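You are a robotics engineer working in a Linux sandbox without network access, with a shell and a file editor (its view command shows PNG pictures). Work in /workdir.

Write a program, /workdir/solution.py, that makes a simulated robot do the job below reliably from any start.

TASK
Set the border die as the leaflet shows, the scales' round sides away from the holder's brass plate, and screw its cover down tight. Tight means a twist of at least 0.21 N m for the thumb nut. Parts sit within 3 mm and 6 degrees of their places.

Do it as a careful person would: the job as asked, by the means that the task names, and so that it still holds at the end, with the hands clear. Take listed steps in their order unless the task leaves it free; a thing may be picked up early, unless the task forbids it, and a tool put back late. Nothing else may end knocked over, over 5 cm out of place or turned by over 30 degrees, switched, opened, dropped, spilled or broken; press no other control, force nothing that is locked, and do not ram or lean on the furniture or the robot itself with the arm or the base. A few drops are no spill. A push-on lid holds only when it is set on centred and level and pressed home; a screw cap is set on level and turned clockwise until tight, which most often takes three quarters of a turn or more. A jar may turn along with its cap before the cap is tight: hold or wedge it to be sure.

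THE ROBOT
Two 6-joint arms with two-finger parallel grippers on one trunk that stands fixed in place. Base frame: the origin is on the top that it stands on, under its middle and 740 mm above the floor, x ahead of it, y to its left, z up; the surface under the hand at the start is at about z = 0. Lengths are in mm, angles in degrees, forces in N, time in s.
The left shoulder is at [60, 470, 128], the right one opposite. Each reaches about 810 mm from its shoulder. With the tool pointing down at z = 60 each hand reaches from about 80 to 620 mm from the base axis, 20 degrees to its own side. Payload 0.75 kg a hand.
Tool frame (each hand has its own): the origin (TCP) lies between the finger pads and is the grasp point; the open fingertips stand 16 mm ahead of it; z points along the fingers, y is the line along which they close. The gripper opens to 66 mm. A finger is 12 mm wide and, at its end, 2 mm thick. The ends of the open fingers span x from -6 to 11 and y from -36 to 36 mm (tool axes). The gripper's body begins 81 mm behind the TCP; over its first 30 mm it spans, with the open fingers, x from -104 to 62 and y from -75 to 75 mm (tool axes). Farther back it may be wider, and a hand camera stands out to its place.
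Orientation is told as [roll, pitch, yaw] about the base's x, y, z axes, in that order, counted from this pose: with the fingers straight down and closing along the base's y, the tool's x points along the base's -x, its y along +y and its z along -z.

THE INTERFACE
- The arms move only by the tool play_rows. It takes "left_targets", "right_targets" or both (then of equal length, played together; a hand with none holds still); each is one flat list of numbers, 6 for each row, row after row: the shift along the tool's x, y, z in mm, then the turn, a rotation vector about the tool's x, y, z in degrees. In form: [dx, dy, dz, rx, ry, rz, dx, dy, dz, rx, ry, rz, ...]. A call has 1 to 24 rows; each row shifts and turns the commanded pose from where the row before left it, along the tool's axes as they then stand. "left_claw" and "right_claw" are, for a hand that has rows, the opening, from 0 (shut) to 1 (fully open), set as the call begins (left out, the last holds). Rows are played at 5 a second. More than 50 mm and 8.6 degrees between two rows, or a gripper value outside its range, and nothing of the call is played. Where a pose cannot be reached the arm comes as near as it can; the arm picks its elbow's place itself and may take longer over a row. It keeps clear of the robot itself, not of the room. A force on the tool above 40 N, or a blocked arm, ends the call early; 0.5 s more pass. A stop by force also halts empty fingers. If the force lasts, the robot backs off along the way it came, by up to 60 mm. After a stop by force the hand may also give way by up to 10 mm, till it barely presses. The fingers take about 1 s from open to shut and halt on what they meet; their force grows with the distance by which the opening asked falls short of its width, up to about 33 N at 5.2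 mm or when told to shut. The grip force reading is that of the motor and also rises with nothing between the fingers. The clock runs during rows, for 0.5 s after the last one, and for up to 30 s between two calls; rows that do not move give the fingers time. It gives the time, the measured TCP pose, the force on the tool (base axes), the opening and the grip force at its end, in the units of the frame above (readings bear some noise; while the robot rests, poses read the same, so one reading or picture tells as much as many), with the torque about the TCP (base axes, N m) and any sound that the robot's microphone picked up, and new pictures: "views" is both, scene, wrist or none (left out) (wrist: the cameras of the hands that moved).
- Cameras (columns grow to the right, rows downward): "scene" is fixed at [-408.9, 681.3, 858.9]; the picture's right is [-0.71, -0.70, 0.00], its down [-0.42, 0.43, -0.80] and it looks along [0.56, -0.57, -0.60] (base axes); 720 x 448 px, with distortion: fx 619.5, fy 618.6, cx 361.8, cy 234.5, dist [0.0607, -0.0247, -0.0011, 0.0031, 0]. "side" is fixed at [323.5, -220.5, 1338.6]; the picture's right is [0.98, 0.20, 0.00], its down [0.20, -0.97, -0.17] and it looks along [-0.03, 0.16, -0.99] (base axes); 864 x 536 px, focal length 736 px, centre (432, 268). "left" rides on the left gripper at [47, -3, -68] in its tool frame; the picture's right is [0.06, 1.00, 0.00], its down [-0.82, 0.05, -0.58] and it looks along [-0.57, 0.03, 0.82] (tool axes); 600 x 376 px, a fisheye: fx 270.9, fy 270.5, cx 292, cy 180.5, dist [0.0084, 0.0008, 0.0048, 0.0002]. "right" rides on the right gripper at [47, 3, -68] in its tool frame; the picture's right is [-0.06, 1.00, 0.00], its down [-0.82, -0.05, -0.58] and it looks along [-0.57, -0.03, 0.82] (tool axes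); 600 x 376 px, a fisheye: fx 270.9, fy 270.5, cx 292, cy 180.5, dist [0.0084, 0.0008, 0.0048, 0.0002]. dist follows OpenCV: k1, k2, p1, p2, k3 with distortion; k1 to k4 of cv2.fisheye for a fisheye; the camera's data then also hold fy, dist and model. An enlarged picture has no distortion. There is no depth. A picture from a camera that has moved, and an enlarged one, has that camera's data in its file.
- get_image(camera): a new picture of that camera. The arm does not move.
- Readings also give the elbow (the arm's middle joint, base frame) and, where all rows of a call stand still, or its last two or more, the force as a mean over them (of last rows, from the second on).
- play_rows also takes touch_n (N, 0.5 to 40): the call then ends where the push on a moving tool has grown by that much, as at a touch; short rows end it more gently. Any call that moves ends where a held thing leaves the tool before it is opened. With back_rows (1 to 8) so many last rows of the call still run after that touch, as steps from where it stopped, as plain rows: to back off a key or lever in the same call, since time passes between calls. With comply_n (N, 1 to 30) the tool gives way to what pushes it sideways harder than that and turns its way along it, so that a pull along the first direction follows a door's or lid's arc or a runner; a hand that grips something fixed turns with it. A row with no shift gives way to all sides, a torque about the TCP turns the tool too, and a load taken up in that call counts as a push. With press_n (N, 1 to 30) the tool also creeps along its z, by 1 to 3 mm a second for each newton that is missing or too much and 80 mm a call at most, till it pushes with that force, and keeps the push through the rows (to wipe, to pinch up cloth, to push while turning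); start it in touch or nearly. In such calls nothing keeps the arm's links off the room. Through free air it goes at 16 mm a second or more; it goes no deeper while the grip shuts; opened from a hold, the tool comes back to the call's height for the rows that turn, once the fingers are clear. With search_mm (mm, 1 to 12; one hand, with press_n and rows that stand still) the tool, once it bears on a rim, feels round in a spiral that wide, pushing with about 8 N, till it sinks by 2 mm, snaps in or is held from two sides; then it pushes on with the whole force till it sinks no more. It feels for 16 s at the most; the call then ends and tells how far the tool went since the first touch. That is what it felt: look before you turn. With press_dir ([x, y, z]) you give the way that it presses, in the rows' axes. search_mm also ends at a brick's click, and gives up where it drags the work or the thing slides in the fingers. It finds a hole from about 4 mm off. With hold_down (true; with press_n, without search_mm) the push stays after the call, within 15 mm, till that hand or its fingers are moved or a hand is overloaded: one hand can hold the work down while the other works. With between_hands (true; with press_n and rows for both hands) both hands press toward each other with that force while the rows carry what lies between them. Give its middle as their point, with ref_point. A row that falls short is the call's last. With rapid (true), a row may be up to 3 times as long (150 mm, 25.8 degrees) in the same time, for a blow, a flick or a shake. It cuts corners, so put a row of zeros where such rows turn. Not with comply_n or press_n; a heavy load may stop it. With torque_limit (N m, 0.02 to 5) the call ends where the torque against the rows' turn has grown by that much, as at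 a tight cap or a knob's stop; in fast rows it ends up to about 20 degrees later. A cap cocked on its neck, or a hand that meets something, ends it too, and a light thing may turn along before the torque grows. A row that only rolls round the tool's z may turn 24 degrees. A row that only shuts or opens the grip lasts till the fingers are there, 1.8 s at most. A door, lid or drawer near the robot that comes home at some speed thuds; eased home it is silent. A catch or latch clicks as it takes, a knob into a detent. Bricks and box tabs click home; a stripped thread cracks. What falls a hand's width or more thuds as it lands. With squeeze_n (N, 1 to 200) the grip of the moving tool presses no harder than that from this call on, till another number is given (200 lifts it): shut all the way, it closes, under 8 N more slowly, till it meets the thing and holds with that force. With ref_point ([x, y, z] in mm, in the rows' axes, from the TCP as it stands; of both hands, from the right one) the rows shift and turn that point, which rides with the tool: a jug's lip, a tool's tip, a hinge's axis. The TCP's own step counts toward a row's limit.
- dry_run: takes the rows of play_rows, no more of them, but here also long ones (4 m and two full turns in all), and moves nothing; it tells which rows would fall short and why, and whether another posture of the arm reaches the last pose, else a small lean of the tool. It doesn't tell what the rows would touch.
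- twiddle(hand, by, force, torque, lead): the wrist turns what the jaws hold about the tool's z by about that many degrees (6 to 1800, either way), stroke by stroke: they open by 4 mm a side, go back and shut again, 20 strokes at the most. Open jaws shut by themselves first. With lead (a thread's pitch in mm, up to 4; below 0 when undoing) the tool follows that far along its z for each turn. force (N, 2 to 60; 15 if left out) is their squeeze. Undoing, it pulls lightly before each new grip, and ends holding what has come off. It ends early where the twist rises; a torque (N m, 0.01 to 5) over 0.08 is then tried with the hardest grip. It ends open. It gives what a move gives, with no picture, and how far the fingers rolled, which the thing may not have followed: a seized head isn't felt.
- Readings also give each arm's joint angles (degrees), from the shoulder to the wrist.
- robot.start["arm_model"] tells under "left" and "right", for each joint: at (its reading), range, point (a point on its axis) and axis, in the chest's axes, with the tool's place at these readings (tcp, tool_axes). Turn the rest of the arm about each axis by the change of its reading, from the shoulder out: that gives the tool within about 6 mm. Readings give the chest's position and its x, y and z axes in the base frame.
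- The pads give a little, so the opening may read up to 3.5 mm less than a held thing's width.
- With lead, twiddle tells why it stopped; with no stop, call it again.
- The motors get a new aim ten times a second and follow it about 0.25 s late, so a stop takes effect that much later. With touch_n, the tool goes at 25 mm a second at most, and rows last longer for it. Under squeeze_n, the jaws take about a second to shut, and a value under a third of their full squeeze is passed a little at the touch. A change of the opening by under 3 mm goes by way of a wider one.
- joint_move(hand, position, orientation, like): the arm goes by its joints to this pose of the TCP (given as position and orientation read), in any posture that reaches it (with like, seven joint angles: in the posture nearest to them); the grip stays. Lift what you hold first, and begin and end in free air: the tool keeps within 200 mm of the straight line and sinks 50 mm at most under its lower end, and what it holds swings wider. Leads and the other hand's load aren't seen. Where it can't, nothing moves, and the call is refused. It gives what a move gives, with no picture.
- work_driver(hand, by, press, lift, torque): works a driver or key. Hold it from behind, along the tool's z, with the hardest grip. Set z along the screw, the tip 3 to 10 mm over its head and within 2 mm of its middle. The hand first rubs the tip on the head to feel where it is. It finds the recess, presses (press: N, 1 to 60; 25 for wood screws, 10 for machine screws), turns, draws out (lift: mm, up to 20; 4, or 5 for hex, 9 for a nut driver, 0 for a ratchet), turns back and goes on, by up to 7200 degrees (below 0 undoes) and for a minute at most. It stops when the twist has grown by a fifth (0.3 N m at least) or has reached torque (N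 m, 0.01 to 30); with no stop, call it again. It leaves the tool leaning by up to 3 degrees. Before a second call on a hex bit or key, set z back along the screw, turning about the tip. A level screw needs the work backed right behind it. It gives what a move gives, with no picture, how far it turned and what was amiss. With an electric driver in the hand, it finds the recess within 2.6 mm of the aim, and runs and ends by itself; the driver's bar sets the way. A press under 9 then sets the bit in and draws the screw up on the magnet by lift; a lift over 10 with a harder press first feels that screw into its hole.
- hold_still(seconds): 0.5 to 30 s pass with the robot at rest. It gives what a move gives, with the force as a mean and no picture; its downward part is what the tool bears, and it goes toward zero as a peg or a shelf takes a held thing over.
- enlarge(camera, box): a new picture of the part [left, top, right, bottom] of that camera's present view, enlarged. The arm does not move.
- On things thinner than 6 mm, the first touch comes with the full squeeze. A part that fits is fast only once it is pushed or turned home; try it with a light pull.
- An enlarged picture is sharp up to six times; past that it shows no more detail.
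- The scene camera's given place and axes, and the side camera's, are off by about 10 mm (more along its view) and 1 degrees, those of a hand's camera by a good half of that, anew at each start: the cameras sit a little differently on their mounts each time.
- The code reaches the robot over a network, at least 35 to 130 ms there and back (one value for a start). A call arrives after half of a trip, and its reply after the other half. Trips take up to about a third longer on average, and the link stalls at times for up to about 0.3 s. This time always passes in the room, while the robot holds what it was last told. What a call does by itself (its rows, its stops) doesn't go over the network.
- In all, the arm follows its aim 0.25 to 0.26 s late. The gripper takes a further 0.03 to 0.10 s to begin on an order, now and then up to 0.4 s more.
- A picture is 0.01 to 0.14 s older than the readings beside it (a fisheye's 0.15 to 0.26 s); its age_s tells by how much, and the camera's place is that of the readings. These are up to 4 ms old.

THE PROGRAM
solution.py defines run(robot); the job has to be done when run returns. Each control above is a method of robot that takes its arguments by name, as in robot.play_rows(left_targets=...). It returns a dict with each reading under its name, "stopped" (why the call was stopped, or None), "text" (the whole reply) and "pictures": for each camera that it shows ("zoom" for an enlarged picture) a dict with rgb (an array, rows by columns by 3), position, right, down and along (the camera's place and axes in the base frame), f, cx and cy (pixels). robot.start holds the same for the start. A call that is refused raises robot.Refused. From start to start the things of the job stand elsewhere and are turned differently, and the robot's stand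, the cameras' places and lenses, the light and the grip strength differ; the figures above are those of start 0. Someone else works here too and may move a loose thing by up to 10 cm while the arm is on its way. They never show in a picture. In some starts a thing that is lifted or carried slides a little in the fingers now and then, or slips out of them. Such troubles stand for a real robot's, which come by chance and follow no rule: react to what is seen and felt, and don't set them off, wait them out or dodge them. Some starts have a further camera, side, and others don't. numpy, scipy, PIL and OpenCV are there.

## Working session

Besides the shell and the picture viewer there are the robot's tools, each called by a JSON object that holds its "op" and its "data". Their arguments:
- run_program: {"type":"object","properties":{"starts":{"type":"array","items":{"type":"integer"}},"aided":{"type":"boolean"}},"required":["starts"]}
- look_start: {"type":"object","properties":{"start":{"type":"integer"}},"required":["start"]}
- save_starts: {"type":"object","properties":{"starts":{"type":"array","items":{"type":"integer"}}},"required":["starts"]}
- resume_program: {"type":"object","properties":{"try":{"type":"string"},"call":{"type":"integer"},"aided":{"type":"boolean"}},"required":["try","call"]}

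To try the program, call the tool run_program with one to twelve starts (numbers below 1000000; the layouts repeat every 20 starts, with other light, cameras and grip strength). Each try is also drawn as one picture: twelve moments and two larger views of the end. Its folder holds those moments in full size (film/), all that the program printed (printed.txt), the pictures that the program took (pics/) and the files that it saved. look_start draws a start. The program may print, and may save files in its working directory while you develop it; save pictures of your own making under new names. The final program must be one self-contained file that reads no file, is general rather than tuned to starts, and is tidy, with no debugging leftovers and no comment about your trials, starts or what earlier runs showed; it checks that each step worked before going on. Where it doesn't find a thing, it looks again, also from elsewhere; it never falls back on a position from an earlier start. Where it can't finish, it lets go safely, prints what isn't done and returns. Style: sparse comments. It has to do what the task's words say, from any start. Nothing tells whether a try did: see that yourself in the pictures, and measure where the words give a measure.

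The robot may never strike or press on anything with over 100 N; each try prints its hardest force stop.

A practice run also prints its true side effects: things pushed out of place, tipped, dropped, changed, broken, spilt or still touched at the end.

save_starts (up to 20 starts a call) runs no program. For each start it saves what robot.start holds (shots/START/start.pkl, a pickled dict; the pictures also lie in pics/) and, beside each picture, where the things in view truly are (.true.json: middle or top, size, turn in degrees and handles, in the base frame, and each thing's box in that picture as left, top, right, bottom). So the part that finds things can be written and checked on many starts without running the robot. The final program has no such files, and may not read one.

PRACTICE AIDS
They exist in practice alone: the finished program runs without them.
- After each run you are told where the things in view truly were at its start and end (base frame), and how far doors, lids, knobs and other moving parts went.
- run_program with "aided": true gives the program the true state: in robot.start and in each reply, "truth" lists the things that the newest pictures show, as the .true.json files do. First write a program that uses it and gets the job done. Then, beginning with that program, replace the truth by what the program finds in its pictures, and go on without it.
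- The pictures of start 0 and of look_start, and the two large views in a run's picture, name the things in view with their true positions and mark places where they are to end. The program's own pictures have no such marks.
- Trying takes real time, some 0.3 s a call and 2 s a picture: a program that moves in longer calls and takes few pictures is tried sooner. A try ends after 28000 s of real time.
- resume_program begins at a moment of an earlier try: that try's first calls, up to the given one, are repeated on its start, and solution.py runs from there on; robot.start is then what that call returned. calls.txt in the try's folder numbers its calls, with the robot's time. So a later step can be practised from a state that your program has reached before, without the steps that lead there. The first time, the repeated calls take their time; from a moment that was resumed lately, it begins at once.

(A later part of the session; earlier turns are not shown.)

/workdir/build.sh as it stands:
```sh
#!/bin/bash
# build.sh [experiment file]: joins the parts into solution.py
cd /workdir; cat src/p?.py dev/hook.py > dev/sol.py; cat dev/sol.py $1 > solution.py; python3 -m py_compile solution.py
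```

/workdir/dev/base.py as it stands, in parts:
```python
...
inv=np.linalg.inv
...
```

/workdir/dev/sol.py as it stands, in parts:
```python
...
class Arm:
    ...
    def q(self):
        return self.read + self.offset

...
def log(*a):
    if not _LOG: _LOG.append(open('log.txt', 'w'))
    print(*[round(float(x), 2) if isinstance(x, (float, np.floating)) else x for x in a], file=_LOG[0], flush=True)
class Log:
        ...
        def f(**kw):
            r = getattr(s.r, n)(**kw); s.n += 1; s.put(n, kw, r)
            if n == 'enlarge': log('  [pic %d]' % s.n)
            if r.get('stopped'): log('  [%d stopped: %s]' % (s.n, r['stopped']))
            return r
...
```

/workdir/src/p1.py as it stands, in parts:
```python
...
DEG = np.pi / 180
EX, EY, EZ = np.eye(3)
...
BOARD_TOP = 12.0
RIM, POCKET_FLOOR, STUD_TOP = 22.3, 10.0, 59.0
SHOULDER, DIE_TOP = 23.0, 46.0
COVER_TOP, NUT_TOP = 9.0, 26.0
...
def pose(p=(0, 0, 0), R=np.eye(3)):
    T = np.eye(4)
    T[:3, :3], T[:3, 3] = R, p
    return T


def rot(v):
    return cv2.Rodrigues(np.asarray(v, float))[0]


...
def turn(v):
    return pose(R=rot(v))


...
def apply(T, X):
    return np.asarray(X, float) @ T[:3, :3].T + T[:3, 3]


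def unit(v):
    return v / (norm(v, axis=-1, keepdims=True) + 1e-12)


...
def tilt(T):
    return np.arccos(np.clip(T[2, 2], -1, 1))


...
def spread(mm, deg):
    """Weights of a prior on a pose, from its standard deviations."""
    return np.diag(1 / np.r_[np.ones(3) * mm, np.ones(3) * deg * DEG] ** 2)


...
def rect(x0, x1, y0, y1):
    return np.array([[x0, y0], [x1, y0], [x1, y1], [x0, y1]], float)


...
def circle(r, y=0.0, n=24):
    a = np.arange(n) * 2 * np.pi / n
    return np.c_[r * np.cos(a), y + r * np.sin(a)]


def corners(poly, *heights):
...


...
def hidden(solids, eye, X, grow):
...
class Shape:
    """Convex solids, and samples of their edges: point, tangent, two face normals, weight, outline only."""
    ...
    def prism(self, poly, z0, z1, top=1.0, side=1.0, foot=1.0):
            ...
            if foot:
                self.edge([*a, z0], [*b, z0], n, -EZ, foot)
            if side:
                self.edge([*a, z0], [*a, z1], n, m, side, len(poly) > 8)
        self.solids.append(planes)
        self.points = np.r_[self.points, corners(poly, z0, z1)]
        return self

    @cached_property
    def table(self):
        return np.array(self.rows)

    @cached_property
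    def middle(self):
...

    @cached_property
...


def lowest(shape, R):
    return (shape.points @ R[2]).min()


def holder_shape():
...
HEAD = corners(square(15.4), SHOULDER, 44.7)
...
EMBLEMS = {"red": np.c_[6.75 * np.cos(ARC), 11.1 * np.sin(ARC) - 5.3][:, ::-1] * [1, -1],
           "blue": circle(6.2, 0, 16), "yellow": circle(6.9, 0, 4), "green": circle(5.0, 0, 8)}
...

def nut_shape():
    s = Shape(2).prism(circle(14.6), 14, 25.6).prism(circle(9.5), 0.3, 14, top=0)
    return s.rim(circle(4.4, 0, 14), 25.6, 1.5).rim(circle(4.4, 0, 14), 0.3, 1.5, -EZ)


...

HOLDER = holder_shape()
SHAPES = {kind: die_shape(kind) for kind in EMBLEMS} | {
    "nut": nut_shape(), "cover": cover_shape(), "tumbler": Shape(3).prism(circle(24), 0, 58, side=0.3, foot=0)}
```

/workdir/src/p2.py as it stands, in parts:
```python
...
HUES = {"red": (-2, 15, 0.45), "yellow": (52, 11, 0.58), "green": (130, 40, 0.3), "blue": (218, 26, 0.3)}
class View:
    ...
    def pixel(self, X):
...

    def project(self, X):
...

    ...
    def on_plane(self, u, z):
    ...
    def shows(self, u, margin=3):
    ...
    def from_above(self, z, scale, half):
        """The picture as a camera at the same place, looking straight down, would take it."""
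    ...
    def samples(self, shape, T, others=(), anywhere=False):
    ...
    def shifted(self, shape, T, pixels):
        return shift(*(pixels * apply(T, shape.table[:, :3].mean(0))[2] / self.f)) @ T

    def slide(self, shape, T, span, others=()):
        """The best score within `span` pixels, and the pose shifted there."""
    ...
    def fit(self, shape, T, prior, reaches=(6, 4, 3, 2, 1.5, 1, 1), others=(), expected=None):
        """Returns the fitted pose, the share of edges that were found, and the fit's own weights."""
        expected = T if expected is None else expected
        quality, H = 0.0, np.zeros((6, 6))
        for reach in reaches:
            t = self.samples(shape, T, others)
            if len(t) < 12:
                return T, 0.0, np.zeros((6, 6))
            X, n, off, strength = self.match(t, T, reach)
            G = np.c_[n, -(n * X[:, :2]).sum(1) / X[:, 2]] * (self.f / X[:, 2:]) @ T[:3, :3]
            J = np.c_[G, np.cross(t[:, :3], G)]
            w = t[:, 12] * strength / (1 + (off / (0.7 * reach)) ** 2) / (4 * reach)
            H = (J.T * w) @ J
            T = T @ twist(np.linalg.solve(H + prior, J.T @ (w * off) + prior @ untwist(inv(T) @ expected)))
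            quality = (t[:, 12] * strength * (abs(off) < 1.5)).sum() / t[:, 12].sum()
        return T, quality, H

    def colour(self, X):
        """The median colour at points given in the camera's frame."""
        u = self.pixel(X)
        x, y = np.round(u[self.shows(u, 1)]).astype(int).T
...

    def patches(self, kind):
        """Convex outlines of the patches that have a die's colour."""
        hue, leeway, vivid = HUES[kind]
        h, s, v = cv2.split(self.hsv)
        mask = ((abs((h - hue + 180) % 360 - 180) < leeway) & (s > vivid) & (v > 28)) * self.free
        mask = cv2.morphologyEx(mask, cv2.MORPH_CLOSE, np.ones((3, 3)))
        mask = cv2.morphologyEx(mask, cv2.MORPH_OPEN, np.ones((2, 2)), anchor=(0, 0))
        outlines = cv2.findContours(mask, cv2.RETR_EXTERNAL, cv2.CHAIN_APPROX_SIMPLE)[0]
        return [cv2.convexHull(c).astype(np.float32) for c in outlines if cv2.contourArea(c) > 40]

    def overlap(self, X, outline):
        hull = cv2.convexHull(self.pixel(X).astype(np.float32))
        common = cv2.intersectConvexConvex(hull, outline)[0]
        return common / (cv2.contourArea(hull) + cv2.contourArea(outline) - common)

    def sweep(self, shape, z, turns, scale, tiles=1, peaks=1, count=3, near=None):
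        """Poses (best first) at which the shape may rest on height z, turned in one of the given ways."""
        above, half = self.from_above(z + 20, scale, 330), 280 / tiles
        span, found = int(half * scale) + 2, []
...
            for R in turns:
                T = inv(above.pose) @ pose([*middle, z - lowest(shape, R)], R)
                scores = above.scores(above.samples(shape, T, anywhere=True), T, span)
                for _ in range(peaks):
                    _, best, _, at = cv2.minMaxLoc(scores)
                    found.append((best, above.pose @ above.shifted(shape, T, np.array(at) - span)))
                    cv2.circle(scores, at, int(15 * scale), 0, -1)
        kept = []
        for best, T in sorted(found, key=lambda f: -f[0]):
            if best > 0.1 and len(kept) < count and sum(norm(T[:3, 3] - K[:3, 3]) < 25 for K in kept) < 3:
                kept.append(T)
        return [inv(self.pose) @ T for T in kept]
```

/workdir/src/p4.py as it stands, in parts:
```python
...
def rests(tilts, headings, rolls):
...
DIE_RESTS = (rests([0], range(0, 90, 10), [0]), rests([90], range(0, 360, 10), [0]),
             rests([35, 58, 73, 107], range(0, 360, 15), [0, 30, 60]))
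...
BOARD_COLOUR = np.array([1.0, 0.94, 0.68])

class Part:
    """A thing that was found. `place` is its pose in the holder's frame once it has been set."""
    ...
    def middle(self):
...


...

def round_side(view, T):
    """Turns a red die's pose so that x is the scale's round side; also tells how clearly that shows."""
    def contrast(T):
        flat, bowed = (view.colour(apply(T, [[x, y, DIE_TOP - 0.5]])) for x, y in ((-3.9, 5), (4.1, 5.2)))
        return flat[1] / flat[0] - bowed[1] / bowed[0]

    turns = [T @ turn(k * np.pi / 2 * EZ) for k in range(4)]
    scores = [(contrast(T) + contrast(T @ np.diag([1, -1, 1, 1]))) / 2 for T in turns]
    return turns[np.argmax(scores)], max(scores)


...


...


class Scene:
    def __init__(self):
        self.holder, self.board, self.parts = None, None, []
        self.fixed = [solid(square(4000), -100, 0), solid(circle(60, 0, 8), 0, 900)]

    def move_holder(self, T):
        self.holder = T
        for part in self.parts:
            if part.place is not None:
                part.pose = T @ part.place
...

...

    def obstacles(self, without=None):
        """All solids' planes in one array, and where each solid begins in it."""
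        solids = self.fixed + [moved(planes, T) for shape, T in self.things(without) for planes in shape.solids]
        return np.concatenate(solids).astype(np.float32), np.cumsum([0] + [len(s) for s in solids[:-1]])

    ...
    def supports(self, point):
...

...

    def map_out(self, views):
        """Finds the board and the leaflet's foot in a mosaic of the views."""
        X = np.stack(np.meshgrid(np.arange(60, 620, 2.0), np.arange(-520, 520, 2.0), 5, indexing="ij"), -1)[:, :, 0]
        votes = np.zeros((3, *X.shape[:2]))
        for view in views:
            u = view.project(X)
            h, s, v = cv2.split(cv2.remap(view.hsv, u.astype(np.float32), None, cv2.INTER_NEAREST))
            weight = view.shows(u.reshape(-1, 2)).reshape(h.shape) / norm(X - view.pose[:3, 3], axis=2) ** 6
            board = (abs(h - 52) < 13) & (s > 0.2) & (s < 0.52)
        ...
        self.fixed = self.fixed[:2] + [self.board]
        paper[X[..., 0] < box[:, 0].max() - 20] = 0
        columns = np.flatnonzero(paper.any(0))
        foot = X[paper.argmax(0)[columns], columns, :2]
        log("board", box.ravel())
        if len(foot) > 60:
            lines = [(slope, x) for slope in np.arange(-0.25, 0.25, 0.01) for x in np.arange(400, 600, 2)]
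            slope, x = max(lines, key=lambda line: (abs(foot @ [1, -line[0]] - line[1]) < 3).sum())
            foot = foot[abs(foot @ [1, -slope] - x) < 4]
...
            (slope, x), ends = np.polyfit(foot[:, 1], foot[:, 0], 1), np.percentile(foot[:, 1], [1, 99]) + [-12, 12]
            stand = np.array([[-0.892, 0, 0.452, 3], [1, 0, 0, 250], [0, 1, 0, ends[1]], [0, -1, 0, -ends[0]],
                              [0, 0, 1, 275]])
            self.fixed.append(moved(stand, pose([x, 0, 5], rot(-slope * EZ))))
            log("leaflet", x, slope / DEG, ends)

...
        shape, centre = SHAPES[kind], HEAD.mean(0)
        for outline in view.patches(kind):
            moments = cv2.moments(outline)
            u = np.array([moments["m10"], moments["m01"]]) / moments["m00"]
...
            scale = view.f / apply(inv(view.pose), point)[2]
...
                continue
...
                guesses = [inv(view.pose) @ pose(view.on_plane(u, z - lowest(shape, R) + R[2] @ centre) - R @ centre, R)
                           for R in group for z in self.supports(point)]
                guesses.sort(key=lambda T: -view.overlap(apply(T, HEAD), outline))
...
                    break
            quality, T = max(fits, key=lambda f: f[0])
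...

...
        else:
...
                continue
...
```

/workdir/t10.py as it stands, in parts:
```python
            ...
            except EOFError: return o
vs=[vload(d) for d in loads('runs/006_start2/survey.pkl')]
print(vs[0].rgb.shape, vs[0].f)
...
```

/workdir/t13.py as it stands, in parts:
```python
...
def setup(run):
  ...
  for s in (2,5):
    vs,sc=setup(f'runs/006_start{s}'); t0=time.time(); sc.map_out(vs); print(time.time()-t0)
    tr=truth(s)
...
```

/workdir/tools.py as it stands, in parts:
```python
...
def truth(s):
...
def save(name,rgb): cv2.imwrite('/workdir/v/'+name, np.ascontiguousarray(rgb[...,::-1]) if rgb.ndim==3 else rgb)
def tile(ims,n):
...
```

```bash
cd /workdir; python3 - <<'E'
s=open('src/p4.py').read()
s=s.replace("return apply(self.pose, self.shape.points.mean(0))","return apply(self.pose, self.shape.middle)")
a=s.index("    def in_front(self"); b=s.index("    def obstacles(self")
s=s[:a]+'''    def occluders(self, view, point, kind=None):
        """The things near a point, as they lie in a camera's frame, but for a part of this kind right there."""
        things = [(p.shape, p.pose) for p in self.parts if p.kind != kind or norm(p.middle - point) > 45]
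        things += [(HOLDER, self.holder)] * (kind != "holder")
        return [(shape, inv(view.pose) @ T) for shape, T in things
                if norm(apply(T, shape.middle) - point) < shape.radius + (170 if kind in ("holder", "cover") else 70)]

'''+s[b:]
a=s.index("    def plausible(self"); b=s.index("    def map_out(self")
s=s[:a]+'''    def plausible(self, view, point):
        """Whether a loose part can be seen there, and not just one that is drawn on the leaflet."""
        return (40 < point[0] < 600 and abs(point[1]) < 650 and norm(point - view.pose[:3, 3]) < 420
                and not hidden(self.fixed[3:], view.pose[:3, 3], point[None], -8)[0])

'''+s[b:]
s=s.replace('''            foot = foot[abs(foot @ [1, -slope] - x) < 4]
''','''            foot = foot[abs(foot @ [1, -slope] - x) < 4]
            foot = max(np.split(foot, np.flatnonzero(np.diff(foot[:, 1]) > 60) + 1), key=len)
''')
a=s.index("    def find_dies(self")
s=s[:a]+'''    def find_dies(self, view, kind, near):
        shape, centre = SHAPES[kind], HEAD.mean(0)
        for outline in view.patches(kind):
            moments = cv2.moments(outline)
            u = np.array([moments["m10"], moments["m01"]]) / moments["m00"]
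            point = view.on_plane(u, 35)
            scale = view.f / apply(inv(view.pose), point)[2]
            if not (110 < moments["m00"] / scale ** 2 < 1300 and self.plausible(view, view.on_plane(u, 25))
                    and (near is None or norm(point - near) < 70)):
                continue
            fits, others = [], self.occluders(view, point, kind)
            for group, bonus, count in zip(DIE_RESTS, (0.05, 0.03, 0), (8, 16, 40)):
                guesses = [inv(view.pose) @ pose(view.on_plane(u, z - lowest(shape, R) + R[2] @ centre) - R @ centre, R)
                           for R in group for z in self.supports(point)]
                guesses.sort(key=lambda T: -view.overlap(apply(T, HEAD), outline))
                slid = [view.slide(shape, T, int(2.5 * scale) + 1, others) for T in guesses[:count]]
                for _, T in sorted(slid, key=lambda s: -s[0])[:3]:
                    T, quality, _ = view.fit(shape, T, spread(3, [3, 3, 6]), reaches(scale), others)
                    quality *= min(1, view.overlap(apply(T, HEAD), outline) + 0.2)
                    fits.append((quality + bonus * (quality > 0.4), T))
                if not 0.3 < max(f[0] for f in fits) + 0.3 * (bonus > 0.04) or max(f[0] for f in fits) > 0.88:
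                    break
            quality, T = max(fits, key=lambda f: f[0])
            yield Part(kind, view.pose @ (round_side(view, T)[0] if kind == "red" else T), quality)

    def find_plain(self, view, kind, near, thorough):
        """Nuts, tumblers and the cover, which are told by their outlines."""
        shape = SHAPES[kind]
        if kind == "cover":
            guesses = view.sweep(shape, BOARD_TOP + 8, rests([0], range(0, 180, 3), [0]), 0.6)
        elif kind == "tumbler":
            guesses = view.sweep(shape, 0, [np.eye(3)], 0.7, 3, 3, 10)
        else:
            guesses = view.sweep(shape, 6, [np.eye(3)], 1.0, 4, 2, 8, near)
            if thorough:
                guesses += view.sweep(shape, 6, NUT_RESTS, 1.0, 4, 1, 21, near)
        for guess in guesses:
            point = apply(view.pose @ guess, shape.middle)
            if not self.plausible(view, point) or near is not None and norm(point - near) > 70:
                continue
            R, scale = (view.pose @ guess)[:3, :3], view.f / apply(guess, shape.middle)[2]
            fits, others = [], self.occluders(view, point, kind)
            for z in self.supports(point)[:3] + [BOARD_TOP + 8] * (kind == "cover"):
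                middle = view.on_plane(view.project(point), z - lowest(shape, R) + R[2] @ shape.middle)
                _, T = view.slide(shape, inv(view.pose) @ pose(middle - R @ shape.middle, R), int(3 * scale), others)
                fits.append(view.fit(shape, T, spread(3, [3, 3, 6]), reaches(scale), others)[:2])
            T, quality = max(fits, key=lambda f: f[1])
            if looks_like(view, kind, T):
                yield Part(kind, view.pose @ T, quality)

    def find(self, view, kind, near=None, thorough=True):
        found = self.find_dies(view, kind, near) if kind in HUES else self.find_plain(view, kind, near, thorough)
        return sorted(found, key=lambda p: -p.quality)
'''
s=s.replace('''BOARD_COLOUR =''','''NUT_RESTS = rests([70, 90], range(0, 360, 20), [0]) + rests([180], [0], [0])
BOARD_COLOUR =''')
s=s.replace('''class Scene:
''','''def reaches(scale):
    return np.maximum(np.array([2, 1.5, 1, 0.7, 0.5, 0.3]) * scale, 1)


def looks_like(view, kind, T):
    """Brass for the cover and a tumbler's rim, bare steel for a nut."""
    if kind == "nut":
        red, _, blue = view.colour(apply(T, corners(circle(8, 0, 12), 17, 24)))
        log("      nut colour", blue / red) if 0 else None
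        return 0.55 < blue / red < 1.2
    bars = np.linspace(rect(-14, 14, -100, 100)[:2], rect(-14, 14, -100, 100)[:1:-1], 15).reshape(-1, 2)
    red, _, blue = view.colour(apply(T, corners(bars, COVER_TOP) if kind == "cover" else corners(circle(23), 58)))
    return blue / red < 0.56


class Scene:
''')
open('src/p4.py','w').write(s)

s=open('src/p1.py').read()
s=s.replace('''    @cached_property
    def table(self):
        return np.array(self.rows)
''','''    @cached_property
    def table(self):
        return np.array(self.rows)

    @cached_property
    def middle(self):
        return (self.points.min(0) + self.points.max(0)) / 2

    @cached_property
    def radius(self):
        return norm(self.points - self.middle, axis=1).max()
''')
open('src/p1.py','w').write(s)
s=open('src/p2.py').read()
s=s.replace("apply(T, shape.table[:, :3].mean(0))[2]","apply(T, shape.table[:, :3].mean(0))[2]")
s=s.replace("tiles=1, peaks=1, count=3):","tiles=1, peaks=1, count=3, near=None):")
s=s.replace('''        above, half = self.from_above(z + 20, scale, 330), 280 / tiles
        span, found = int(half * scale) + 2, []
        for x, y in np.ndindex(tiles, tiles):
            middle = above.pose[:2, 3] + (2 * np.array([x, y]) + 1 - tiles) * half
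            for R in turns:
''','''        above, half = self.from_above(z + 20, scale, 330), 280 / tiles
        span, found = int(half * scale) + 2, []
        middles = above.pose[:2, 3] + (2 * np.array(list(np.ndindex(tiles, tiles))) + 1 - tiles) * half
        for middle in middles if near is None else [near[:2]]:
            for R in turns:
''')
open('src/p2.py','w').write(s)
E
cat > t14.py <<'E'
from t13 import *
for s in (2,5):
    vs,sc=setup(f'runs/006_start{s}'); sc.map_out(vs); tr=truth(s)
    for k in list(HUES)+['nut','cover','tumbler']:
        t0=time.time(); good=[]; bad=[]
        for i,v in enumerate(vs):
            for p in sc.find(v,k):
                t=min([t for t in tr if k in t['name']],key=lambda t:norm(p.middle-t['centre'])); e=p.middle-t['centre']
                if norm(e)<22: good.append(f"{i}:{p.quality:.2f}/{norm(e):.0f}/{tilt(p.pose)/DEG-t['tilt']:.0f}")
                elif p.quality>.4: bad.append(f"{i}:{p.quality:.2f}@{p.middle.round()}t{tilt(p.pose)/DEG:.0f}")
        print(s,k,round(time.time()-t0,1),'good',*good); print('    bad',*bad[:14])
E
./build.sh; python3 t14.py | sed 's/  */ /g'
```

```text
board [ 447.01 213.31 210.14 217.72 199.64 -345.92 436.5 -350.33]
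leaflet 493.6684434118115 -0.7975634928794041 [-316.1 92.1]
2 red 0.9 good 0:0.80/17/2 1:0.96/7/0 1:0.80/20/2 2:0.93/8/1 2:0.70/17/1 3:0.79/15/1 4:0.74/2/0 5:0.92/1/1
 bad
2 yellow 1.3 good 1:0.87/7/1 2:0.80/7/1
 bad 2:0.47@[481. 314. 8.]t91 2:0.45@[280. -45. 30.]t90 4:0.44@[ 408. -162. 30.]t74
2 green 0.3 good 5:0.78/2/1 6:0.61/2/1 7:0.92/1/1
 bad
2 blue 0.9 good 1:0.93/10/-0 4:0.83/2/1 5:0.86/2/-0 5:0.68/3/1 6:0.76/1/1 6:0.68/2/0 7:0.77/1/0
 bad
2 nut 13.9 good 0:0.89/11/1 0:0.59/10/178 0:0.39/14/70 0:0.38/16/71 0:0.33/16/70 0:0.29/14/69 1:0.76/9/1 2:0.58/9/1 3:0.82/9/1 5:0.80/1/1 5:0.57/14/-2 5:0.55/10/20 5:0.51/6/1 5:0.34/2/179 5:0.30/19/1 6:0.54/7/19 6:0.51/7/-71
 bad 0:0.69@[556. 102. 14.]t91 0:0.54@[ 318. -115. 48.]t90 0:0.40@[303. -74. 25.]t1 1:0.85@[ 318. -135. 26.]t67 1:0.72@[304. -50. 24.]t180 1:0.58@[253. 228. 14.]t72 1:0.57@[301. -75. 23.]t0 1:0.57@[304. 41. 25.]t73 1:0.55@[341. 118. 26.]t69 1:0.54@[ 290. -168. 26.]t90 1:0.54@[299. -79. 36.]t89 1:0.54@[ 299. -102. 47.]t69 1:0.53@[296. -46. 47.]t1 1:0.49@[191. 48. 23.]t177
2 cover 4.9 good 0:0.84/11/1 0:0.83/11/1 0:0.40/16/0 1:0.92/9/1 1:0.71/7/1 4:0.97/1/0 4:0.59/1/1 4:0.41/3/1 5:0.89/3/1 5:0.88/2/1 5:0.77/9/1 7:0.98/7/1 7:0.98/1/0 7:0.45/16/0
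 bad 1:0.52@[458. -5. 16.]t1 2:0.48@[378. 287. 26.]t1 3:0.49@[465. 33. 26.]t2 3:0.45@[426. 307. 3.]t1 3:0.42@[467. 7. 16.]t1 6:0.44@[ 273. -467. 25.]t1
2 tumbler 1.0 good 6:0.90/3/2 6:0.70/3/2 6:0.62/2/1 7:0.67/5/1
 bad 0:0.49@[518. 109. 30.]t1 0:0.40@[ 410. -117. 38.]t1 2:0.52@[408. 232. 28.]t1 2:0.52@[356. 233. 42.]t1 3:0.46@[416. 60. 42.]t1 4:0.43@[ 407. -167. 40.]t1 4:0.43@[407. -8. 40.]t1 5:0.47@[ 232. -338. 28.]t1 5:0.47@[ 285. -384. 29.]t2 5:0.44@[ 370. -168. 42.]t2 6:0.46@[ 232. -371. 27.]t1 7:0.49@[ 315. -475. 30.]t0 7:0.41@[ 409. -200. 41.]t0
board [ 435.66 -247.96 429.93 304.28 191.25 301.81 196.97 -250.44]
leaflet 472.1802525134703 4.950135885022014 [-176.04 248.04]
5 red 0.8 good 1:0.95/11/1 2:0.84/17/1 4:0.42/10/74 5:0.86/4/0 6:0.68/7/1 7:0.86/12/2
 bad
5 yellow 0.9 good 1:0.92/9/0 2:0.91/10/0 5:0.58/5/2
 bad 2:0.51@[268. 12. 23.]t90
5 green 0.3 good 1:0.88/12/0 5:0.83/4/0 6:0.40/4/36
 bad
5 blue 0.8 good 1:0.36/13/-1 5:0.80/4/0 5:0.79/3/0 6:0.77/4/2 6:0.75/19/108 7:0.88/3/1
 bad
5 nut 13.4 good 0:0.88/13/0 0:0.61/3/180 0:0.57/6/68 0:0.56/4/68 0:0.47/14/71 1:0.24/19/1 2:0.77/11/0 3:0.86/11/0 5:0.76/4/1 5:0.58/7/180 5:0.53/14/67 5:0.50/14/68 5:0.50/15/68 6:0.79/4/1
 bad 0:0.81@[273. -38. 36.]t73 0:0.58@[278. 68. 49.]t72 0:0.47@[468. 222. 12.]t71 0:0.45@[284. 43. 25.]t1 0:0.43@[301. 91. 49.]t90 0:0.43@[301. -38. 38.]t89 0:0.42@[386. -17. 27.]t71 0:0.41@[423. -27. 27.]t91 1:0.92@[296. 131. 26.]t70 1:0.77@[299. 106. 25.]t70 1:0.76@[293. -42. 35.]t69 1:0.67@[268. -79. 26.]t92 1:0.53@[276. 19. 48.]t0 1:0.52@[149. 0. 13.]t178
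5 cover 4.7 good 0:0.96/13/2 0:0.96/13/2 0:0.43/9/1 4:0.96/6/3 4:0.62/3/1 4:0.47/3/1 5:0.87/4/1 5:0.85/8/3 5:0.71/9/1 7:0.49/16/1
 bad 1:0.57@[442. 107. 15.]t0 1:0.53@[442. 106. 17.]t2 2:0.40@[243. 448. 4.]t1 3:0.50@[448. 103. 18.]t1 3:0.50@[448. 108. 19.]t1 3:0.44@[454. 115. 5.]t1 7:0.52@[455. -45. 5.]t4
5 tumbler 0.9 good 6:0.88/5/2 6:0.84/5/1 6:0.58/3/2 7:0.58/4/2
 bad 0:0.41@[391. -36. 39.]t0 2:0.60@[345. 321. 42.]t0 2:0.49@[389. 317. 39.]t1 3:0.53@[561. 258. 30.]t1 3:0.48@[514. 263. 31.]t1 3:0.47@[400. 153. 41.]t0 4:0.42@[400. -71. 39.]t0 5:0.46@[ 225. -230. 39.]t1 5:0.45@[365. -70. 42.]t2 6:0.44@[ 346. -267. 43.]t0 7:0.48@[ 390. -268. 40.]t2 7:0.42@[ 406. -104. 41.]t1
```

```bash
cd /workdir; cat >> tools.py <<'E'
def overlay(v,items,centre=None,half=40,k=5):
    """items: (shape, T in the camera frame)"""
    im=v.rgb
    if centre is None: x0=y0=0; im=cv2.resize(im,None,fx=k,fy=k,interpolation=cv2.INTER_CUBIC)
    else:
        x0,y0=(np.array(centre)-half).astype(int); M=np.array([[1,0,-x0],[0,1,-y0]],float)
        im=cv2.resize(cv2.warpAffine(im,M,(2*half,2*half)),None,fx=k,fy=k,interpolation=cv2.INTER_CUBIC)
    for S,T in items:
        t=v.samples(S,T); u=v.pixel(t[:,:3]@T[:3,:3].T+T[:3,3])
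        for p in (u-[x0,y0]+.5)*k: cv2.circle(im,(int(p[0]),int(p[1])),1,(0,255,255),-1)
    return im
E
cat > t15.py <<'E'
from t13 import *
ims=[]
vs,sc=setup('runs/006_start2'); sc.map_out(vs)
for i in (5,6):
    v=vs[i]; u=v.project(np.array([186,-296,14.])); ims.append(overlay(v,[],u,40,5))
    p=sc.find(v,'nut',np.array([186,-296,14.]))[0]; ims.append(overlay(v,[(p.shape,inv(v.pose)@p.pose)],u,40,5))
vs,sc=setup('runs/006_start5'); sc.map_out(vs)
for i in (4,6,7):
    v=vs[i]; X=np.array([376,-266,35.]); u=v.project(X); p=sc.find(v,'red',X)
    ims.append(overlay(v,[(q.shape,inv(v.pose)@q.pose) for q in p[:1]],u,40,5))
v=vs[6]; X=np.array([156,-104,10.]); print([(t['name'],t['centre'],t['tilt']) for t in truth(5)][:9])
ims.append(overlay(v,[(q.shape,inv(v.pose)@q.pose) for q in sc.find(v,'blue')],v.project(np.array([283,-280,23.])),40,5))
save('s.png',tile(ims,4))
E
python3 t15.py
```

```text
board [ 447.01  213.31  210.14  217.72  199.64 -345.92  436.5  -350.33]
leaflet 493.6684434118115 -0.7975634928794041 [-316.1   92.1]
board [ 435.66 -247.96  429.93  304.28  191.25  301.81  196.97 -250.44]
leaflet 472.1802525134703 4.950135885022014 [-176.04  248.04]
[('red scale die', [376.0, -266.0, 23.0], 0), ('blue ring die', [156.0, -103.0, 10.0], 90), ('green star die', [162.0, 11.0, 23.0], 0), ('yellow diamond die', [180.0, 166.0, 23.0], 0), ('blue ring die', [283.0, -280.0, 23.0], 0), ('red scale die', [222.0, 110.0, 35.0], 0), ('slotted cover', [402.0, 30.0, 25.0], 0), ('thumb nut', [416.0, 252.0, 25.0], 0), ('thumb nut', [263.0, -147.0, 25.0], 0)]
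```

View /workdir/v/s.png

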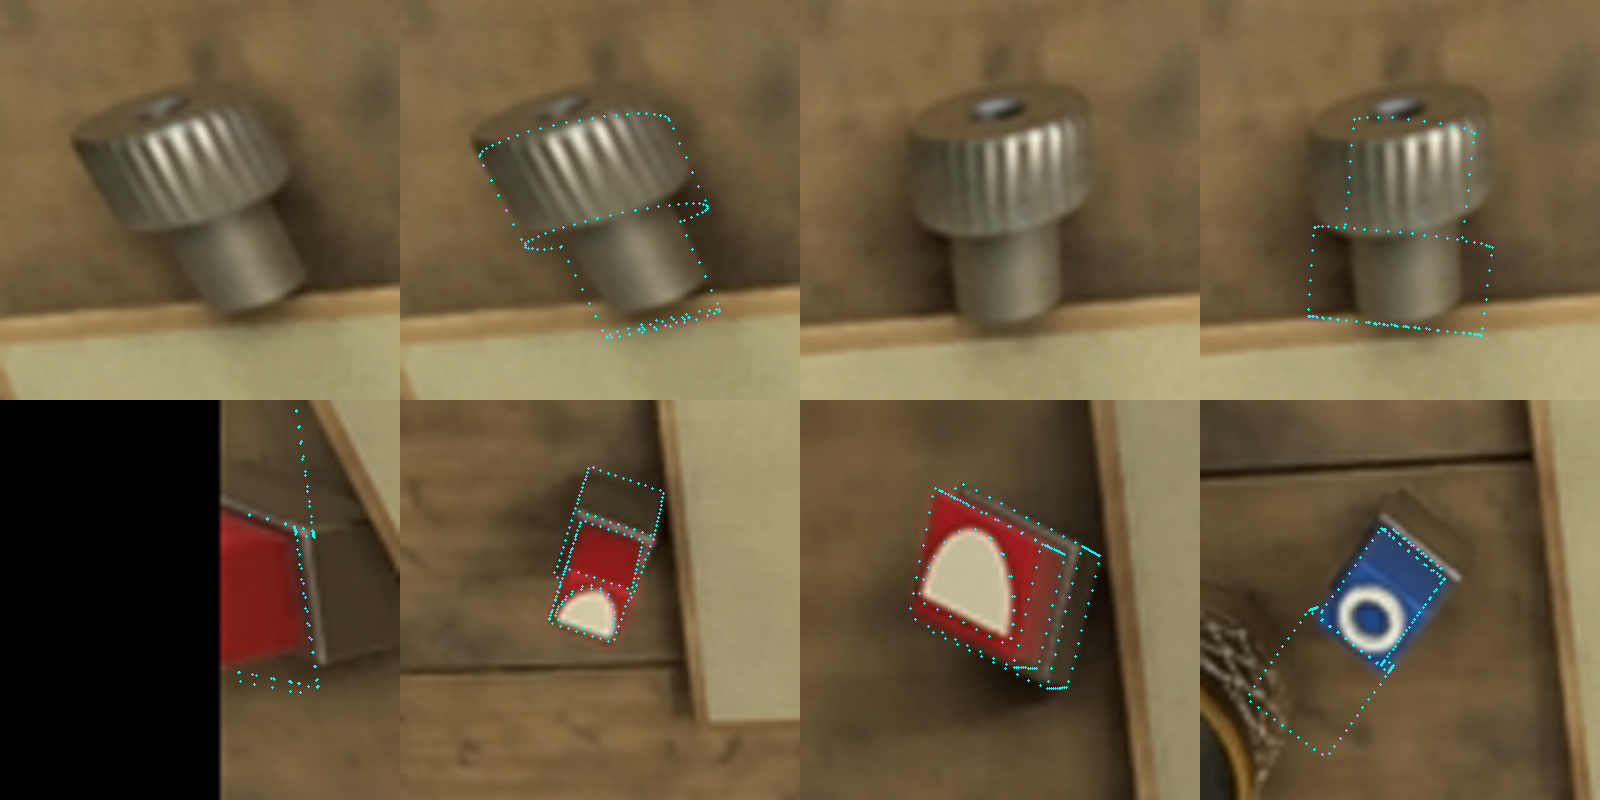

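```bash
cd /workdir; python3 - <<'E'
s=open('src/p1.py').read()
s=s.replace('''def nut_shape():
    s = Shape(2).prism(circle(14.6), 14, 25.6).prism(circle(9.5), 0.3, 14, top=0)''','''def paint_spots(kind):
    """Spots on a die's head: point, normal, and whether the white emblem is there."""
    spots = []
    for x, y in np.ndindex(13, 13):
        x, y = x - 6.0, y - 6.0
        inside = cv2.pointPolygonTest(EMBLEMS[kind].astype(np.float32), (x, y), True)
        inside = {"blue": min(inside, np.hypot(x, y) - 3.75), "green": inside - 1.2 * np.sign(inside) * min(
            abs(inside) / 1.2, 1)}.get(kind, inside)
        if abs(inside) > 0.7:
            spots.append([x, y, DIE_TOP - 0.3, 0, 0, 1, inside > 0])
    for k, y, z in np.ndindex(4, 5, 7):
        R = rot(k * np.pi / 2 * EZ)
        spots.append([*R @ [7.7, 3 * y - 6, 27 + 2.5 * z], *R[:, 0], 0])
    return np.array(spots)


def nut_shape():
    s = Shape(2).prism(circle(14.6), 13, 25.6).prism(circle(8.7), 0.3, 13, top=0)''')
s=s.replace('''HOLDER = holder_shape()
''','''HOLDER = holder_shape()
SPOTS = {kind: paint_spots(kind) for kind in EMBLEMS}
''')
open('src/p1.py','w').write(s)

s=open('src/p2.py').read()
a=s.index("    def patches(self"); b=s.index("    def overlap(self")
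s=s[:a]+'''    @cached_property
    def painted(self):
        h, s, v = cv2.split(self.hsv)
        return {kind: ((abs((h - hue + 180) % 360 - 180) < leeway) & (s > vivid) & (v > 28)) * self.free
                for kind, (hue, leeway, vivid) in HUES.items()}

    def patches(self, kind):
        """Convex outlines of the patches that have a die's colour."""
        mask = cv2.morphologyEx(self.painted[kind], cv2.MORPH_CLOSE, np.ones((3, 3)))
        outlines = cv2.findContours(cv2.medianBlur(mask, 3), cv2.RETR_EXTERNAL, cv2.CHAIN_APPROX_SIMPLE)[0]
        return [cv2.convexHull(c).astype(np.float32) for c in outlines if cv2.contourArea(c) > 40]

    def paint(self, kind, T, others=()):
        """How well the head's colour and the white emblem agree with a die's pose."""
        spots, eye = SPOTS[kind], inv(T)[:3, 3]
        X = apply(T, spots[:, :3])
        weight = ((unit(eye - spots[:, :3]) * spots[:, 3:6]).sum(1) - 0.2).clip(0) * self.shows(self.pixel(X))
        weight *= ~hidden(SHAPES[kind].solids[:1], eye, spots[:, :3], 0.5)
        for other, place in others:
            weight *= ~hidden(other.solids, inv(place)[:3, 3], apply(inv(place), X), 0.8)
        x, y = np.round(self.pixel(X[weight > 0])).astype(int).T
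        weight, white = weight[weight > 0], spots[weight > 0, 6] > 0
        right = (self.painted[kind][y, x] > 0) != white
        return np.prod([(weight[k] @ right[k] + prior) / (weight[k].sum() + prior + 1e-3)
                        for k, prior in ((white, 4), (~white, 0))])

    def spin(self, kind, T, others=()):
        """Of a red die's four quarter turns, the one that puts x along the scale's round side."""
        turns = [T @ turn(k * np.pi / 2 * EZ) for k in range(4 if kind == "red" else 1)]
        return max(turns, key=lambda T: self.paint(kind, T, others))

'''+s[b:]
s=s.replace('''            quality = (t[:, 12] * strength * (abs(off) < 1.5)).sum() / t[:, 12].sum()
        return T, quality, H''','''            quality = (t[:, 12] * strength * (abs(off) < 1.5)).sum() / t[:, 12].sum()
        return T, quality, H

    def in_sight(self, shape, T, others):
        """The share of a shape's edges that nothing hides."""
        return len(self.samples(shape, T, others)) / (len(self.samples(shape, T, anywhere=True)) + 1)''')
open('src/p2.py','w').write(s)

s=open('src/p4.py').read()
a=s.index("def round_side("); b=s.index("def reaches(")
s=s[:a]+s[b:]
a=s.index("                slid = [view.slide"); b=s.index("    def find_plain(")
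s=s[:a]+'''                slid = [view.slide(shape, T, int(2.5 * scale) + 1, others) for T in guesses[:count]]
                slid.sort(key=lambda s: -s[0] * view.paint(kind, s[1], others))
                for _, T in slid[:3]:
                    T, quality, _ = view.fit(shape, view.spin(kind, T), spread(3, [3, 3, 6]), reaches(scale), others)
                    T = view.spin(kind, T, others)
                    agreement = view.paint(kind, T, others) * min(1, view.overlap(apply(T, HEAD), outline) + 0.2)
                    fits.append((np.sqrt(quality * agreement * min(1, 1.5 * view.in_sight(shape, T, others))) + bonus, T))
                if max(f[0] for f in fits) > 0.9:
                    break
            quality, T = max(fits, key=lambda f: f[0])
            yield Part(kind, view.pose @ T, quality)

'''+s[b:]
s=s.replace('''            if looks_like(view, kind, T):
                yield Part(kind, view.pose @ T, quality)''','''            if looks_like(view, kind, T) and not self.inside_holder(apply(view.pose @ T, shape.middle)):
                yield Part(kind, view.pose @ T, quality * min(1, 1.4 * view.in_sight(shape, T, others)))''')
s=s.replace('''    def plausible(self''','''    def inside_holder(self, point):
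        return (abs(apply(inv(self.holder), point)) < [33, 125, RIM + 3]).all()

    def plausible(self''')
s=s.replace('''        log("      nut colour", blue / red) if 0 else None
''','')
open('src/p4.py','w').write(s)
E
./build.sh; python3 t14.py | sed 's/  */ /g' | cut -c1-330 | grep -v -A1 xxxx | grep -v '^board\|^leaflet'
```

```text
2 red 0.5 good 0:0.95/17/2 1:1.00/7/0 1:0.95/21/1 2:0.99/8/0 2:0.91/9/1 3:0.90/10/0 4:0.96/1/1 5:0.96/1/1
 bad
2 yellow 2.3 good 1:0.96/7/1 2:0.91/6/2
 bad 2:0.56@[281. -44. 30.]t91 4:0.50@[ 415. -161. 23.]t90 7:0.41@[388. -73. 20.]t90
2 green 0.2 good 5:0.87/2/1 6:0.80/1/1 7:0.98/1/1
 bad
2 blue 0.7 good 1:0.97/9/-0 4:0.90/1/1 5:0.95/2/-1 5:0.72/3/1 6:0.85/2/0 6:0.75/1/1 7:0.94/1/0
 bad
2 nut 12.4 good 0:0.88/11/1 0:0.60/10/177 0:0.37/17/70 0:0.36/15/72 0:0.33/10/69 0:0.32/16/70 1:0.78/9/1 2:0.59/9/1 3:0.83/9/1 5:0.79/2/1 5:0.65/1/-0 5:0.51/8/20 5:0.35/2/179 5:0.28/19/1 6:0.73/6/19 6:0.51/7/-70
 bad 0:0.68@[556. 102. 15.]t91 0:0.53@[ 406. -104. 26.]t69 0:0.48@[318. -17. 49.]t90 0:0.43@[425. 188. 26.]t70 1:0.60@[253. 229. 14.]t72 1:0.56@[341. 118. 27.]t69 1:0.56@[ 300. -102. 46.]t69 1:0.55@[277. 293. 14.]t72 1:0.45@[343. 115. 26.]t69 2:0.65@[242. 429. 13.]t71 2:0.62@[504. 102. 16.]t71 2:0.60@[287. -32. 48.]t71 2:0.59@[2
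2 cover 4.1 good 0:0.84/11/1 0:0.83/11/1 0:0.40/16/0 1:0.73/9/1 1:0.56/7/1 4:0.97/1/0 4:0.59/1/1 4:0.41/3/1 5:0.87/3/1 5:0.86/2/1 5:0.75/9/1 7:0.78/7/1 7:0.77/1/0 7:0.38/16/0
 bad 1:0.52@[458. -5. 16.]t1 2:0.48@[378. 287. 26.]t1 3:0.49@[465. 33. 26.]t2 3:0.45@[426. 307. 3.]t1 3:0.42@[467. 7. 16.]t1 6:0.44@[ 273. -467. 25.]t1
2 tumbler 0.8 good 6:0.90/3/2 6:0.70/3/2 6:0.62/2/1 7:0.67/5/1
 bad 0:0.49@[518. 109. 30.]t1 0:0.40@[ 410. -117. 38.]t1 2:0.52@[408. 232. 28.]t1 2:0.52@[356. 233. 42.]t1 3:0.46@[416. 60. 42.]t1 4:0.43@[ 407. -167. 40.]t1 4:0.43@[407. -8. 40.]t1 5:0.47@[ 232. -338. 28.]t1 5:0.47@[ 285. -384. 29.]t2 5:0.44@[ 370. -168. 42.]t2 6:0.46@[ 232. -371. 27.]t1 7:0.49@[ 315. -475. 30.]t0 7:0.41@[ 409.
5 red 0.4 good 1:1.01/11/0 2:0.96/11/0 4:0.63/10/74 5:0.93/4/0 6:0.90/6/1 7:0.98/11/1
 bad
5 yellow 1.7 good 1:0.97/15/1 2:0.98/10/0 5:0.53/5/1
 bad 2:0.64@[266. 39. 22.]t90 7:0.42@[383. 13. 24.]t107
5 green 0.2 good 1:0.96/12/0 5:0.94/4/0 6:0.58/15/90
 bad
5 blue 0.5 good 1:0.52/14/17 5:0.92/3/1 5:0.86/3/0 6:0.88/5/1 6:0.86/4/2 7:0.95/3/1
 bad
5 nut 11.7 good 0:0.90/13/0 0:0.62/4/180 0:0.57/6/67 0:0.54/14/68 0:0.47/7/69 1:0.25/19/0 2:0.77/11/0 3:0.86/11/0 5:0.78/4/1 5:0.57/7/179 5:0.51/14/67 5:0.46/14/68 6:0.80/4/1
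 bad 0:0.57@[396. -15. 26.]t91 0:0.57@[396. -23. 26.]t91 0:0.54@[298. -32. 48.]t90 0:0.52@[469. 222. 13.]t71 0:0.51@[386. -17. 28.]t72 0:0.50@[397. 8. 27.]t91 1:0.59@[301. -38. 48.]t69 1:0.54@[150. 0. 13.]t178 1:0.54@[113. 87. 12.]t70 1:0.52@[276. 19. 47.]t0 1:0.43@[151. 9. 12.]t1 2:0.77@[239. 508. 14.]t71 2:0.60@[233. 546. 12.]
5 cover 4.2 good 0:0.96/13/2 0:0.96/13/2 0:0.43/9/1 4:0.96/6/3 4:0.62/3/1 4:0.47/3/1 5:0.87/4/1 5:0.85/8/3 5:0.71/9/1 7:0.43/16/1
 bad 1:0.57@[442. 107. 15.]t0 1:0.53@[442. 106. 17.]t2 2:0.40@[243. 448. 4.]t1 3:0.50@[448. 103. 18.]t1 3:0.50@[448. 108. 19.]t1 3:0.44@[454. 115. 5.]t1 7:0.52@[455. -45. 5.]t4
5 tumbler 0.9 good 6:0.88/5/2 6:0.84/5/1 6:0.58/3/2 7:0.58/4/2
 bad 0:0.41@[391. -36. 39.]t0 2:0.60@[345. 321. 42.]t0 2:0.49@[389. 317. 39.]t1 3:0.53@[561. 258. 30.]t1 3:0.48@[514. 263. 31.]t1 3:0.47@[400. 153. 41.]t0 4:0.42@[400. -71. 39.]t0 5:0.46@[ 225. -230. 39.]t1 5:0.45@[365. -70. 42.]t2 6:0.44@[ 346. -267. 43.]t0 7:0.48@[ 390. -268. 40.]t2 7:0.42@[ 406. -104. 41.]t1
```

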